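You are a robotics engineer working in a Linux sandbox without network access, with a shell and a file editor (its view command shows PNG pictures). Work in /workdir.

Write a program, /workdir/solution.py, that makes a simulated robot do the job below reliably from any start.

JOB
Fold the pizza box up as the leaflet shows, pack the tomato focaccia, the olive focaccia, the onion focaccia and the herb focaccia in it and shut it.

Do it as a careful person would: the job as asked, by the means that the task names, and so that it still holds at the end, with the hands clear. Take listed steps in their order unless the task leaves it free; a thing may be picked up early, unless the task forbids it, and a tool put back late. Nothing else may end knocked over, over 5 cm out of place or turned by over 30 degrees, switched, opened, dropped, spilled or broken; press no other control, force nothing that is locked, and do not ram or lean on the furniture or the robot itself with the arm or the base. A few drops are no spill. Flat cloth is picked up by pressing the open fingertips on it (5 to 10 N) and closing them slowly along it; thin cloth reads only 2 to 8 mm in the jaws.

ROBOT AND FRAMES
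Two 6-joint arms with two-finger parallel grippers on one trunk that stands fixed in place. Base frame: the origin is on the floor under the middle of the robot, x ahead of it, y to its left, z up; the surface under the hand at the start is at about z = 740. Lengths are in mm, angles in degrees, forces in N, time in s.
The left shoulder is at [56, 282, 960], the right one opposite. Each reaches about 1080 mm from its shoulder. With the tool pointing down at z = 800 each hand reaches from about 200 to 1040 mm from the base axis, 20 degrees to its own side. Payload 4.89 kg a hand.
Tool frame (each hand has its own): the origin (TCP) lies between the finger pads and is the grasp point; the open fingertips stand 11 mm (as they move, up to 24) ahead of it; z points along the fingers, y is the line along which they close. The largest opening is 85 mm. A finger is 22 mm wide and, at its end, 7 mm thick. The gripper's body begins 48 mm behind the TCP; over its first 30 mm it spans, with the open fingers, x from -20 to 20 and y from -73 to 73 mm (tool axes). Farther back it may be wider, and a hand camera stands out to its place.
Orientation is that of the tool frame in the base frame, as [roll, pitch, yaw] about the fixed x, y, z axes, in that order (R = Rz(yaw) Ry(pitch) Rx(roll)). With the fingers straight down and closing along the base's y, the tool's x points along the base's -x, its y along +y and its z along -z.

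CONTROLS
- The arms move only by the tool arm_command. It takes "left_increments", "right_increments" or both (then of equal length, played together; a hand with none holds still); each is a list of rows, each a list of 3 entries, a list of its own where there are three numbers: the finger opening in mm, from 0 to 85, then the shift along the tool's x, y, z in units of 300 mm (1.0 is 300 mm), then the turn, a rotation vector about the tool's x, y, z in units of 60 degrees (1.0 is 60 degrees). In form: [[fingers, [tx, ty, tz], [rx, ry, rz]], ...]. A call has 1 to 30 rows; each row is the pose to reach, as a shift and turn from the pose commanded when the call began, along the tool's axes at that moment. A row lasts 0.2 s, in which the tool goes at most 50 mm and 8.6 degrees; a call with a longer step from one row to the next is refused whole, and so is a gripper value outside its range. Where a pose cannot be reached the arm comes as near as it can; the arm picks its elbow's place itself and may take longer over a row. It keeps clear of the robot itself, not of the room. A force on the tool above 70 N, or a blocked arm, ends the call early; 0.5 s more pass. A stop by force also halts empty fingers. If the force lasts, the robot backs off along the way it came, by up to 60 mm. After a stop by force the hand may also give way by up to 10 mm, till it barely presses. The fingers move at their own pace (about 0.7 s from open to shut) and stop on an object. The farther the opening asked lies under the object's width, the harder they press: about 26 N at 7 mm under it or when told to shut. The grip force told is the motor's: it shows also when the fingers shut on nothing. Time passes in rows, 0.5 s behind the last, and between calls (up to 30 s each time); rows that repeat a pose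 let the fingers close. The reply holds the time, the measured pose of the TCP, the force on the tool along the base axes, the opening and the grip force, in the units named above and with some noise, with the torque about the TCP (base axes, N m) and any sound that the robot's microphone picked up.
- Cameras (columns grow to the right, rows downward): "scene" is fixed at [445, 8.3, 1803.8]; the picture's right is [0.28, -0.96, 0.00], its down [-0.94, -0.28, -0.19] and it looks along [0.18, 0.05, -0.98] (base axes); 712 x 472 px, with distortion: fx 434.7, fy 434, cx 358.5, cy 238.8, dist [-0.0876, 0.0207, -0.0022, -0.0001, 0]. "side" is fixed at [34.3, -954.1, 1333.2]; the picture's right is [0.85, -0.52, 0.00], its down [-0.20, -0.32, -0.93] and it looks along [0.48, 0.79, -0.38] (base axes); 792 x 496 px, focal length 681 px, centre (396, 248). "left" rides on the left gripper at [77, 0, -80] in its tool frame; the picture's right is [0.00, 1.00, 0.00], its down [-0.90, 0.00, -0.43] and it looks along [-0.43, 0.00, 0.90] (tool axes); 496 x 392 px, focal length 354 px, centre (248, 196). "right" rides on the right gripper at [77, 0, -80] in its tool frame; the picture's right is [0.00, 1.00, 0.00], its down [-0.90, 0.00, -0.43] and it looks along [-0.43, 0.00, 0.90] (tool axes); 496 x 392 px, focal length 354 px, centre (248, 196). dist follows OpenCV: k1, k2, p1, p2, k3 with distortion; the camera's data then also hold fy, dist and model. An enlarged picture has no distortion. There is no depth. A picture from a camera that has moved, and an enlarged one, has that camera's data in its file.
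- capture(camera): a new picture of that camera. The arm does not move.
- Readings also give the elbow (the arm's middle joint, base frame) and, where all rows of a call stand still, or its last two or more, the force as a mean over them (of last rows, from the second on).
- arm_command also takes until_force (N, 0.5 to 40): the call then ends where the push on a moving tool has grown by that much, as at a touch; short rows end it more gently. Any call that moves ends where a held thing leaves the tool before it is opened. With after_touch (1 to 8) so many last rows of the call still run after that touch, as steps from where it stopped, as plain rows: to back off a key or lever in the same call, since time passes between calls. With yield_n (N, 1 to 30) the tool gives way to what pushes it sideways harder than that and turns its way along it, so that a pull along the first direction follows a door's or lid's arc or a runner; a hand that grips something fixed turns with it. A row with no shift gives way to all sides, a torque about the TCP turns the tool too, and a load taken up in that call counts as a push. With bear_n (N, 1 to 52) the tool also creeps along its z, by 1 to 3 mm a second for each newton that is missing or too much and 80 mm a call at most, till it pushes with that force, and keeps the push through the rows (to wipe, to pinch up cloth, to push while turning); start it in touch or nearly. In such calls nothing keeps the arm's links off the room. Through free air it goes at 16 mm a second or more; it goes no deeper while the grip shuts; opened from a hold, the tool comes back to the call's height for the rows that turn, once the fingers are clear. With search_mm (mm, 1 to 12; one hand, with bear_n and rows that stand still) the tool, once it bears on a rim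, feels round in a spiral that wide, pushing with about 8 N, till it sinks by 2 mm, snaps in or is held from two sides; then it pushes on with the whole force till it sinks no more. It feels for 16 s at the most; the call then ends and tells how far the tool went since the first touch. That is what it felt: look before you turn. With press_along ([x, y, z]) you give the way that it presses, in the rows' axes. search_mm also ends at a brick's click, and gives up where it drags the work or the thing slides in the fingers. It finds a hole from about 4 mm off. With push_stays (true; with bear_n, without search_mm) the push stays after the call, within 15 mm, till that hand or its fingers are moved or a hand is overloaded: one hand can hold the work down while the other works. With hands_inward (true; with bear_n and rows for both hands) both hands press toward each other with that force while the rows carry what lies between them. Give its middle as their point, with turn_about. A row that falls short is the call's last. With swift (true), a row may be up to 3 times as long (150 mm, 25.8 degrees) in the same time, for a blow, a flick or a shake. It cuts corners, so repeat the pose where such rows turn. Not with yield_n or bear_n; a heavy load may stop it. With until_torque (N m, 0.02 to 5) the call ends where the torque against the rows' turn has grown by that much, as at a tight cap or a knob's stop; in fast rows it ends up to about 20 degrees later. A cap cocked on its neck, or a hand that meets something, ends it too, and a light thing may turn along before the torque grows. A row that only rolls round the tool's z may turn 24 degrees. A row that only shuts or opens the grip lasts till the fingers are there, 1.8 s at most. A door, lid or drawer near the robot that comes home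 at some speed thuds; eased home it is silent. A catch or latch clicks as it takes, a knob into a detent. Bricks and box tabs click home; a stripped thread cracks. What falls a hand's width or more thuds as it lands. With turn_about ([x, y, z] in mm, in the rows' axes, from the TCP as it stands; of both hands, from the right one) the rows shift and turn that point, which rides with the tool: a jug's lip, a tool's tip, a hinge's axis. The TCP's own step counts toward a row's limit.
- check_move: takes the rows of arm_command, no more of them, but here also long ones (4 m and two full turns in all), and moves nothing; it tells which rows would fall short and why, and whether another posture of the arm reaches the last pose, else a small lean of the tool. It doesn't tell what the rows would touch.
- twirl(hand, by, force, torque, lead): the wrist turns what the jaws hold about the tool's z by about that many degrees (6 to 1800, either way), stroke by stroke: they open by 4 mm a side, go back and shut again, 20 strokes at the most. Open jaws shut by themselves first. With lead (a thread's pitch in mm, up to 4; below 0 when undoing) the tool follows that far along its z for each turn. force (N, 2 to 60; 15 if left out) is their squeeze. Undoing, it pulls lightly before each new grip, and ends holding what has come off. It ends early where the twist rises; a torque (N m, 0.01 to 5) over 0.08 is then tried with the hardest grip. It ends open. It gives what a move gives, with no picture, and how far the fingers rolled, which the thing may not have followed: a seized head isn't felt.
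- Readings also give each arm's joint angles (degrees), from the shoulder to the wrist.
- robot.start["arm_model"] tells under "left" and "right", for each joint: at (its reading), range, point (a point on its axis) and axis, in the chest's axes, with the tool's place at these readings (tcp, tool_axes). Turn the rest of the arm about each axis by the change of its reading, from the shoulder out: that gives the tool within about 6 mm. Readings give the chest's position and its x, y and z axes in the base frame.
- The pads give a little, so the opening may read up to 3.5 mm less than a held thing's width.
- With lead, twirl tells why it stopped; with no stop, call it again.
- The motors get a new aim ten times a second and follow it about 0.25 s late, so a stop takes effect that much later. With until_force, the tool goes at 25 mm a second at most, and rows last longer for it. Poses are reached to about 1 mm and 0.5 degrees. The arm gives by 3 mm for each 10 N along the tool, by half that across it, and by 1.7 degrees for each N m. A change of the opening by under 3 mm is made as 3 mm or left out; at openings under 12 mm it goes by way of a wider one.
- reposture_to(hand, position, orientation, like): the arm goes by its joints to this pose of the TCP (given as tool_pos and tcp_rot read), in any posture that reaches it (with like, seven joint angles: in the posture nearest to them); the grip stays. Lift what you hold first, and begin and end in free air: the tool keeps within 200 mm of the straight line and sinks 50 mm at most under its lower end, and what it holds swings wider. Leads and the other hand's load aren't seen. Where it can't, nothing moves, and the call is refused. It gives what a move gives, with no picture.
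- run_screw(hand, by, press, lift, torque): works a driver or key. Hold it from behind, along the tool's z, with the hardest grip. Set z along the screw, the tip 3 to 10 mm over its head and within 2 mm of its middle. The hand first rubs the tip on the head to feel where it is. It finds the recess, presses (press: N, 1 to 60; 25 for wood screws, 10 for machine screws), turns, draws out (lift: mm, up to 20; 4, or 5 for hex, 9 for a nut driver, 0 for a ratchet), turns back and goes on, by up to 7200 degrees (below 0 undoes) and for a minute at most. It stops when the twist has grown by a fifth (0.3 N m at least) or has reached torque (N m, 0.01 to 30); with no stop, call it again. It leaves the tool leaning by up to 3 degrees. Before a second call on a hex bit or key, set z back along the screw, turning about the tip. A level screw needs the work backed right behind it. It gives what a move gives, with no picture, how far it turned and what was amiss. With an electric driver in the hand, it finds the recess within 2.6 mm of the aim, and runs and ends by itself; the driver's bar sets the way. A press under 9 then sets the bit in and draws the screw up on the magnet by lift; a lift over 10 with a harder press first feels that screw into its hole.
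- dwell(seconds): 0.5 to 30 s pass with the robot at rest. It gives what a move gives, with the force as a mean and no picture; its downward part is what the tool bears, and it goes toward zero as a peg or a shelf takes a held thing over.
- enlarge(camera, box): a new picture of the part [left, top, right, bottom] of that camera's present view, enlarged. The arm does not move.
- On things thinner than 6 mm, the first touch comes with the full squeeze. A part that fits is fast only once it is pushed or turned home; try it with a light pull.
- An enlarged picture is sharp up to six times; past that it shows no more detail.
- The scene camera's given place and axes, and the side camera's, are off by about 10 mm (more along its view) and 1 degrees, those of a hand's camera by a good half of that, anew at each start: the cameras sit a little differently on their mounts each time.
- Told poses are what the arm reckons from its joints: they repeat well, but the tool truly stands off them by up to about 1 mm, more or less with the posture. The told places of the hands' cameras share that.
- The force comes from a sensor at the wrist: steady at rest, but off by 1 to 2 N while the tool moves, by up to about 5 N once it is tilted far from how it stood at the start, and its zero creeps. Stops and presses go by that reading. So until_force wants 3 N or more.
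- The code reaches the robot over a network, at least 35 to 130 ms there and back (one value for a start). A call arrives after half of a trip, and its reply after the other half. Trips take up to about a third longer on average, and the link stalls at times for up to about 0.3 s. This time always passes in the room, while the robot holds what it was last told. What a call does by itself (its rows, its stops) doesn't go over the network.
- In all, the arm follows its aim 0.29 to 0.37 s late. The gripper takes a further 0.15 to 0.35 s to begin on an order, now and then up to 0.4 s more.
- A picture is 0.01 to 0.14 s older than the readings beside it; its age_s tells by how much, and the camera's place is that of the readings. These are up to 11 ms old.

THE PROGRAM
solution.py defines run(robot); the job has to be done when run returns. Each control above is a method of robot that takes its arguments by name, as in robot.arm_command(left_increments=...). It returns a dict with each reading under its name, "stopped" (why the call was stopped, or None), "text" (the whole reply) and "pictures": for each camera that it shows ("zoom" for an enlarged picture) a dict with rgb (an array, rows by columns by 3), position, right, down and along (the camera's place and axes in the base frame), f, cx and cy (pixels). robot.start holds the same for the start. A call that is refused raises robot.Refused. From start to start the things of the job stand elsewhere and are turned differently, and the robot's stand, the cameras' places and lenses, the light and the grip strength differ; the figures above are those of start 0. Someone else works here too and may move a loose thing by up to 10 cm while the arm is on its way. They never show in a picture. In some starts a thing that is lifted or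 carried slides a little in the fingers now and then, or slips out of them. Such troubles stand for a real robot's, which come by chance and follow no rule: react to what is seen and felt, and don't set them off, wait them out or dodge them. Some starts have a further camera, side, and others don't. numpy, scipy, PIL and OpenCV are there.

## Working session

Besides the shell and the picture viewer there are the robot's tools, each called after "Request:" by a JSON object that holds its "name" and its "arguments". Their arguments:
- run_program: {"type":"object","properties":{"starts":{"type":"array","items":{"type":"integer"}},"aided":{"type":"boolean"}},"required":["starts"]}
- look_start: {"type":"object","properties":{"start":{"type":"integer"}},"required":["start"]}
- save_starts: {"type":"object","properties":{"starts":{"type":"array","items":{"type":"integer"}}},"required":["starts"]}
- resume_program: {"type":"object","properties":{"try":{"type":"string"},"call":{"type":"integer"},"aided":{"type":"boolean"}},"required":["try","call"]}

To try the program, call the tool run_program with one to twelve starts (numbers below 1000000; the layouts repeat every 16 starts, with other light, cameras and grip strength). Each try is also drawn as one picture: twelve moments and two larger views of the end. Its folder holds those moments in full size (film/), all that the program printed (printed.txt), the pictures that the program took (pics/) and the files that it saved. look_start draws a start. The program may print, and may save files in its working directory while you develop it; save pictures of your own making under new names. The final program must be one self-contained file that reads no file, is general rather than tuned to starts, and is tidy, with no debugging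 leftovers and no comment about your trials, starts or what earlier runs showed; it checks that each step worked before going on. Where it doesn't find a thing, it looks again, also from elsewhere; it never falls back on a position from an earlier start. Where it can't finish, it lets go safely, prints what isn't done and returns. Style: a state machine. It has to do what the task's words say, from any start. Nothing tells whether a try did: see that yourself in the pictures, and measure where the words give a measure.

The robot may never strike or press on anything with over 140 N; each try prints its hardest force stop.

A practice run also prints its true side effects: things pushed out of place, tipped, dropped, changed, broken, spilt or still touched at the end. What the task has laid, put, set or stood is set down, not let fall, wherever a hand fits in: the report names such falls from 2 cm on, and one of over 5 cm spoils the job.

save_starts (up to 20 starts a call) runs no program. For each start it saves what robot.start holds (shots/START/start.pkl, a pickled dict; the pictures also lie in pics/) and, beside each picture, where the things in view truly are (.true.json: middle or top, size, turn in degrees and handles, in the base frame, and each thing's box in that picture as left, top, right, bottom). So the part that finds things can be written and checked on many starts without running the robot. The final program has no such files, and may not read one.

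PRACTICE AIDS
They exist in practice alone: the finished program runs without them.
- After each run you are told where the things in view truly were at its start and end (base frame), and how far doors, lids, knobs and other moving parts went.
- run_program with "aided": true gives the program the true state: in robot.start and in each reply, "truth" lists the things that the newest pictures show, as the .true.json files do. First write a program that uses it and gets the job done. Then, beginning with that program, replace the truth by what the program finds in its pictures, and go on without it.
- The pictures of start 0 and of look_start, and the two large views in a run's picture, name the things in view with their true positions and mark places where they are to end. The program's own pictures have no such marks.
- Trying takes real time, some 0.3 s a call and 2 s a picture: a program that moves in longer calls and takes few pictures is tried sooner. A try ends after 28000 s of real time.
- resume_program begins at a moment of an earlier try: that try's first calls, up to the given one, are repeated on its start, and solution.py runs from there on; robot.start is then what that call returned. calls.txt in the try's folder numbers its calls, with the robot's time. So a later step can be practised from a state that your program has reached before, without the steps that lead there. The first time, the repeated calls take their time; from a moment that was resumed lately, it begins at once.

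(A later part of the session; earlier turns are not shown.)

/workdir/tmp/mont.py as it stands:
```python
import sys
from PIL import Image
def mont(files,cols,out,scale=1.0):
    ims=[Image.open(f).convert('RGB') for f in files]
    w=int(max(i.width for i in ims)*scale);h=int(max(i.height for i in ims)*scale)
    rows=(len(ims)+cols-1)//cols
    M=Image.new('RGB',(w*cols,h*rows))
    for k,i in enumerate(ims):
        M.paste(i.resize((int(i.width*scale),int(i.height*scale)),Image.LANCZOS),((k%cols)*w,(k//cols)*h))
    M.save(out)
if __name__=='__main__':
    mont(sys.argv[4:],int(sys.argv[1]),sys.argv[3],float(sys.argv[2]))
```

Request:
{"name": "resume_program", "arguments": {"try": "087_start6519", "call": 382, "aided": true}}

```text
start 6519: the program ran to its end; ended at 755 s after 1 calls; force stops 0; side effects: focaccia was dropped, not set down; onion focaccia was let fall 5 cm into its place; picture: runs/088_start6519/film.png
truly, at the start (base frame, mm): pizza box middle [773.0, 162.0, 741.0], turned -11.0 degrees; tomato focaccia middle [780.0, -275.0, 760.0], turned -117.0 degrees; pizza box inside top [773.0, 164.0, 743.0], turned -11.0 degrees; olive focaccia middle [853.0, -308.0, 760.0], turned -123.0 degrees; onion focaccia middle [918.0, -355.0, 760.0], turned -117.0 degrees; herb focaccia middle [991.0, -389.0, 760.0], turned -123.0 degrees; pizza box left side middle [659.0, 185.0, 741.0], turned to 0.0 degrees (shut 90.0, open 0.0); pizza box left back ear middle [683.0, 303.0, 741.0], turned to 0.0 degrees (shut 90.0, open 0.0); pizza box back wall middle [796.0, 281.0, 741.0], turned to -0.0 degrees (shut 90.0, open 0.0); pizza box left front ear middle [635.0, 65.0, 741.0], turned to -0.0 degrees (shut 90.0, open 0.0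); pizza box front wall middle [749.0, 44.0, 741.0], turned to -0.0 degrees (shut 90.0, open 0.0); pizza box wall top middle [744.0, 17.0, 741.0], turned to -0.0 degrees (shut 90.0, open 0.0); pizza box right side middle [886.0, 140.0, 741.0], turned to 0.0 degrees (shut 90.0, open 0.0); pizza box inner wall middle [738.0, -10.0, 741.0], turned to 0.0 degrees (shut 90.0, open 0.0); pizza box right back ear middle [909.0, 257.0, 741.0], turned to 0.0 degrees (shut 90.0, open 0.0); pizza box left lid wing middle [716.0, 418.0, 741.0], turned to 0.0 degrees (shut 90.0, open 0.0)
truly, at the end (base frame, mm): pizza box middle [684.0, 92.0, 741.0], turned -1.0 degrees; tomato focaccia middle [725.0, 129.0, 753.0], turned 179.0 degrees; pizza box inside top [684.0, 94.0, 743.0], turned -1.0 degrees; olive focaccia middle [648.0, 131.0, 753.0], turned 179.0 degrees; onion focaccia middle [722.0, 65.0, 753.0], turned -180.0 degrees; herb focaccia middle [991.0, -389.0, 760.0], turned -123.0 degrees; pizza box wall top middle [682.0, -1.0, 790.0], turned to 87.8 degrees (shut 90.0, open 0.0); pizza box lid flap middle [691.0, 377.0, 893.0], turned to 59.7 degrees (shut 90.0, open 0.0); pizza box inner wall middle [682.0, 2.0, 766.0], turned to 91.3 degrees (shut 90.0, open 0.0); pizza box front wall middle [682.0, -5.0, 766.0], turned to 89.4 degrees (shut 90.0, open 0.0); pizza box left front ear middle [620.0, 0.0, 766.0], turned to 89.6 degrees (shut 90.0, open 0.0); pizza box right front ear middle [745.0, -3.0, 766.0], turned to 89.6 degrees (shut 90.0, open 0.0); pizza box left side middle [592.0, 94.0, 766.0], turned to 89.1 degrees (shut 90.0, open 0.0); pizza box right side middle [776.0, 90.0, 766.0], turned to 89.1 degrees (shut 90.0, open 0.0); pizza box lid middle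 [689.0, 303.0, 822.0], turned to -0.9 degrees (shut 90.0, open 0.0); pizza box left lid wing middle [602.0, 297.0, 839.0], turned to 89.4 degrees (shut 90.0, open 0.0)
truly, parts that move: pizza box left side turns from 90 (shut) to 0 (open) degrees: 0 at the start, -0.1 to 138.6 on the way, 89.1 at the end; pizza box left back ear turns from 90 (shut) to 0 (open) degrees: 0 at the start, -8.4 to 148.7 on the way, 88 at the end; pizza box back wall turns from 90 (shut) to 0 (open) degrees: -0 at the start, -0.4 to 89.5 on the way, 35.6 at the end; pizza box left front ear turns from 90 (shut) to 0 (open) degrees: -0 at the start, -8.4 to 142.8 on the way, 89.6 at the end; pizza box front wall turns from 90 (shut) to 0 (open) degrees: -0 at the start, -0 to 92.7 on the way, 89.4 at the end; pizza box wall top turns from 90 (shut) to 0 (open) degrees: -0 at the start, -0 to 87.9 on the way, 87.8 at the end; pizza box right side turns from 90 (shut) to 0 (open) degrees: 0 at the start, 0 to 138.5 on the way, 89.1 at the end; pizza box inner wall turns from 90 (shut) to 0 (open) degrees: 0 at the start, -0.2 to 119.6 on the way, 91.3 at the end
{'name': 'onion focaccia', 'centre': [722.0, 65.0, 753.0], 'size': [68.0, 48.0, 21.0], 'yaw': -180.0, 'tilt': 0, 'foot_top_z': [743.0, 764.0]}
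```

```bash
cd /workdir && cp tmp/final_B.py solution.py
```

```text
(no output)
```

```bash
cd /workdir; cat > tmp/probe.py <<'E'
def run(robot):
    r = robot.capture(camera="right")
    print(r["right_tool_pos"], r["right_width"], r["right_gripper_force"], robot.start.get("stopped"), robot.start.get("heard"))
    for t in r.get("truth", []):
        if "onion" in t["name"]:
            print(t)
E
cp tmp/probe.py solution.py
```

```text
(no output)
```

Request:
{"name": "resume_program", "arguments": {"try": "087_start6519", "call": 417, "aided": true}}

```text
start 6519: the program crashed; ended at 800 s after 1 calls; force stops 0; side effects: focaccia is still touched; onion focaccia was let fall 4 cm into its place; picture: runs/089_start6519/film.png
truly, at the start (base frame, mm): pizza box middle [773.0, 162.0, 741.0], turned -11.0 degrees; tomato focaccia middle [780.0, -275.0, 760.0], turned -117.0 degrees; pizza box inside top [773.0, 164.0, 743.0], turned -11.0 degrees; olive focaccia middle [853.0, -308.0, 760.0], turned -123.0 degrees; onion focaccia middle [918.0, -355.0, 760.0], turned -117.0 degrees; herb focaccia middle [991.0, -389.0, 760.0], turned -123.0 degrees; pizza box left side middle [659.0, 185.0, 741.0], turned to 0.0 degrees (shut 90.0, open 0.0); pizza box left back ear middle [683.0, 303.0, 741.0], turned to 0.0 degrees (shut 90.0, open 0.0); pizza box back wall middle [796.0, 281.0, 741.0], turned to -0.0 degrees (shut 90.0, open 0.0); pizza box left front ear middle [635.0, 65.0, 741.0], turned to -0.0 degrees (shut 90.0, open 0.0); pizza box front wall middle [749.0, 44.0, 741.0], turned to -0.0 degrees (shut 90.0, open 0.0); pizza box wall top middle [744.0, 17.0, 741.0], turned to -0.0 degrees (shut 90.0, open 0.0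); pizza box right side middle [886.0, 140.0, 741.0], turned to 0.0 degrees (shut 90.0, open 0.0); pizza box inner wall middle [738.0, -10.0, 741.0], turned to 0.0 degrees (shut 90.0, open 0.0); pizza box right back ear middle [909.0, 257.0, 741.0], turned to 0.0 degrees (shut 90.0, open 0.0); pizza box left lid wing middle [716.0, 418.0, 741.0], turned to 0.0 degrees (shut 90.0, open 0.0)
truly, at the end (base frame, mm): pizza box middle [684.0, 92.0, 741.0], turned -1.0 degrees; tomato focaccia middle [725.0, 132.0, 753.0], turned 179.0 degrees; pizza box inside top [684.0, 94.0, 743.0], turned -1.0 degrees; olive focaccia middle [648.0, 131.0, 753.0], turned 179.0 degrees; onion focaccia middle [721.0, 63.0, 755.0], turned 179.0 degrees; herb focaccia middle [991.0, -389.0, 760.0], turned -123.0 degrees; pizza box right side middle [776.0, 90.0, 766.0], turned to 89.1 degrees (shut 90.0, open 0.0); pizza box inner wall middle [682.0, 3.0, 766.0], turned to 91.3 degrees (shut 90.0, open 0.0); pizza box front wall middle [682.0, -4.0, 766.0], turned to 89.4 degrees (shut 90.0, open 0.0); pizza box wall top middle [682.0, -1.0, 790.0], turned to 87.8 degrees (shut 90.0, open 0.0); pizza box right back ear middle [751.0, 186.0, 766.0], turned to 86.6 degrees (shut 90.0, open 0.0); pizza box lid flap middle [691.0, 377.0, 893.0], turned to 59.7 degrees (shut 90.0, open 0.0); pizza box left side middle [593.0, 95.0, 766.0], turned to 89.1 degrees (shut 90.0, open 0.0); pizza box back wall middle [687.0, 209.0, 756.0], turned to 35.6 degrees (shut 90.0, open 0.0); pizza box left back ear middle [622.0, 188.0, 766.0], turned to 87.9 degrees (shut 90.0, open 0.0); pizza box lid middle [689.0, 303.0, 822.0], turned to -0.9 degrees (shut 90.0, open 0.0)
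truly, parts that move: pizza box left side turns from 90 (shut) to 0 (open) degrees: 0 at the start, 0 to 89.1 on the way, 89.1 at the end; pizza box left back ear turns from 90 (shut) to 0 (open) degrees: 0 at the start, 0 to 87.9 on the way, 87.9 at the end; pizza box back wall turns from 90 (shut) to 0 (open) degrees: -0 at the start, -0 to 35.6 on the way, 35.6 at the end; pizza box left front ear turns from 90 (shut) to 0 (open) degrees: -0 at the start, -0 to -0 on the way, -0 at the end; pizza box front wall turns from 90 (shut) to 0 (open) degrees: -0 at the start, -0 to 89.4 on the way, 89.4 at the end; pizza box wall top turns from 90 (shut) to 0 (open) degrees: -0 at the start, -0 to 87.8 on the way, 87.8 at the end; pizza box right side turns from 90 (shut) to 0 (open) degrees: 0 at the start, 0 to 89.1 on the way, 89.1 at the end; pizza box inner wall turns from 90 (shut) to 0 (open) degrees: 0 at the start, 0 to 91.3 on the way, 91.3 at the end
Traceback (most recent call last):
  File "solution.py", line 3, in run
    print(r["right_tool_pos"], r["right_width"], r["right_gripper_force"], robot.start.get("stopped"), robot.start.get("heard"))
          ~^^^^^^^^^^^^^^^^^^
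KeyError: 'right_tool_pos'
```

Request:
{"name": "resume_program", "arguments": {"try": "087_start6519", "call": 423, "aided": true}}

```text
start 6519: the program crashed; ended at 808 s after 1 calls; force stops 0; side effects: onion focaccia was let fall 4 cm into its place; picture: runs/090_start6519/film.png
truly, at the start (base frame, mm): pizza box middle [773.0, 162.0, 741.0], turned -11.0 degrees; tomato focaccia middle [780.0, -275.0, 760.0], turned -117.0 degrees; pizza box inside top [773.0, 164.0, 743.0], turned -11.0 degrees; olive focaccia middle [853.0, -308.0, 760.0], turned -123.0 degrees; onion focaccia middle [918.0, -355.0, 760.0], turned -117.0 degrees; herb focaccia middle [991.0, -389.0, 760.0], turned -123.0 degrees; pizza box left side middle [659.0, 185.0, 741.0], turned to 0.0 degrees (shut 90.0, open 0.0); pizza box left back ear middle [683.0, 303.0, 741.0], turned to 0.0 degrees (shut 90.0, open 0.0); pizza box back wall middle [796.0, 281.0, 741.0], turned to -0.0 degrees (shut 90.0, open 0.0); pizza box left front ear middle [635.0, 65.0, 741.0], turned to -0.0 degrees (shut 90.0, open 0.0); pizza box front wall middle [749.0, 44.0, 741.0], turned to -0.0 degrees (shut 90.0, open 0.0); pizza box wall top middle [744.0, 17.0, 741.0], turned to -0.0 degrees (shut 90.0, open 0.0); pizza box right side middle [886.0, 140.0, 741.0], turned to 0.0 degrees (shut 90.0, open 0.0); pizza box inner wall middle [738.0, -10.0, 741.0], turned to 0.0 degrees (shut 90.0, open 0.0); pizza box right back ear middle [909.0, 257.0, 741.0], turned to 0.0 degrees (shut 90.0, open 0.0); pizza box left lid wing middle [716.0, 418.0, 741.0], turned to 0.0 degrees (shut 90.0, open 0.0)
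truly, at the end (base frame, mm): pizza box middle [684.0, 92.0, 741.0], turned -1.0 degrees; tomato focaccia middle [725.0, 132.0, 753.0], turned 179.0 degrees; pizza box inside top [684.0, 94.0, 743.0], turned -1.0 degrees; olive focaccia middle [648.0, 131.0, 753.0], turned 179.0 degrees; onion focaccia middle [721.0, 63.0, 753.0], turned 179.0 degrees; herb focaccia middle [991.0, -389.0, 760.0], turned -123.0 degrees; pizza box wall top middle [682.0, -1.0, 790.0], turned to 87.8 degrees (shut 90.0, open 0.0); pizza box lid flap middle [691.0, 377.0, 893.0], turned to 59.7 degrees (shut 90.0, open 0.0); pizza box inner wall middle [682.0, 3.0, 766.0], turned to 91.3 degrees (shut 90.0, open 0.0); pizza box front wall middle [682.0, -4.0, 766.0], turned to 89.4 degrees (shut 90.0, open 0.0); pizza box left side middle [593.0, 95.0, 766.0], turned to 89.1 degrees (shut 90.0, open 0.0); pizza box right side middle [776.0, 90.0, 766.0], turned to 89.1 degrees (shut 90.0, open 0.0); pizza box lid middle [689.0, 303.0, 822.0], turned to -0.9 degrees (shut 90.0, open 0.0); pizza box left lid wing middle [602.0, 297.0, 839.0], turned to 89.4 degrees (shut 90.0, open 0.0); pizza box right lid wing middle [775.0, 294.0, 839.0], turned to 92.7 degrees (shut 90.0, open 0.0); pizza box left back ear middle [622.0, 188.0, 766.0], turned to 87.9 degrees (shut 90.0, open 0.0)
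truly, parts that move: pizza box left side turns from 90 (shut) to 0 (open) degrees: 0 at the start, 0 to 89.1 on the way, 89.1 at the end; pizza box left back ear turns from 90 (shut) to 0 (open) degrees: 0 at the start, 0 to 87.9 on the way, 87.9 at the end; pizza box back wall turns from 90 (shut) to 0 (open) degrees: -0 at the start, -0 to 35.6 on the way, 35.6 at the end; pizza box left front ear turns from 90 (shut) to 0 (open) degrees: -0 at the start, -0 to -0 on the way, -0 at the end; pizza box front wall turns from 90 (shut) to 0 (open) degrees: -0 at the start, -0 to 89.4 on the way, 89.4 at the end; pizza box wall top turns from 90 (shut) to 0 (open) degrees: -0 at the start, -0 to 87.8 on the way, 87.8 at the end; pizza box right side turns from 90 (shut) to 0 (open) degrees: 0 at the start, 0 to 89.1 on the way, 89.1 at the end; pizza box inner wall turns from 90 (shut) to 0 (open) degrees: 0 at the start, 0 to 91.3 on the way, 91.3 at the end
Traceback (most recent call last):
  File "solution.py", line 3, in run
    print(r["right_tool_pos"], r["right_width"], r["right_gripper_force"], robot.start.get("stopped"), robot.start.get("heard"))
          ~^^^^^^^^^^^^^^^^^^
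KeyError: 'right_tool_pos'
```

```bash
cd /workdir && cp tmp/final_B.py solution.py
```

```text
(no output)
```

```bash
cd /workdir && sed -i "s/^OVER = 66.0 .*/OVER = 62.0                 # a carried piece's underside: low, yet clear of the wall even if it sags/" src/d_job.py && python3 mkfinal.py && python3 -m py_compile solution.py && cp -r src src_bak12 && cp solution.py tmp/final_C.py && diff tmp/final_B.py tmp/final_C.py; python3 -c "print([s%16 for s in (7205,7216,7233,7250,7276,7290,7300,7325,7335,7347,7371,7391)])"; python3 tmp/mont.py 4 0.6 tmp/end087.png $(for d in runs/087*; do ls $d/pics/*right.png | tail -1; done)
```

```text
unused defs set()
unused attrs set()
unused names set()
longest line 120 lines 1516
971c971
< OVER = 66.0                 # a carried piece's underside passes the wall at this height, even if it sags
---
> OVER = 62.0                 # a carried piece's underside: low, yet clear of the wall even if it sags
[5, 0, 1, 2, 12, 10, 4, 13, 7, 3, 11, 15]
```

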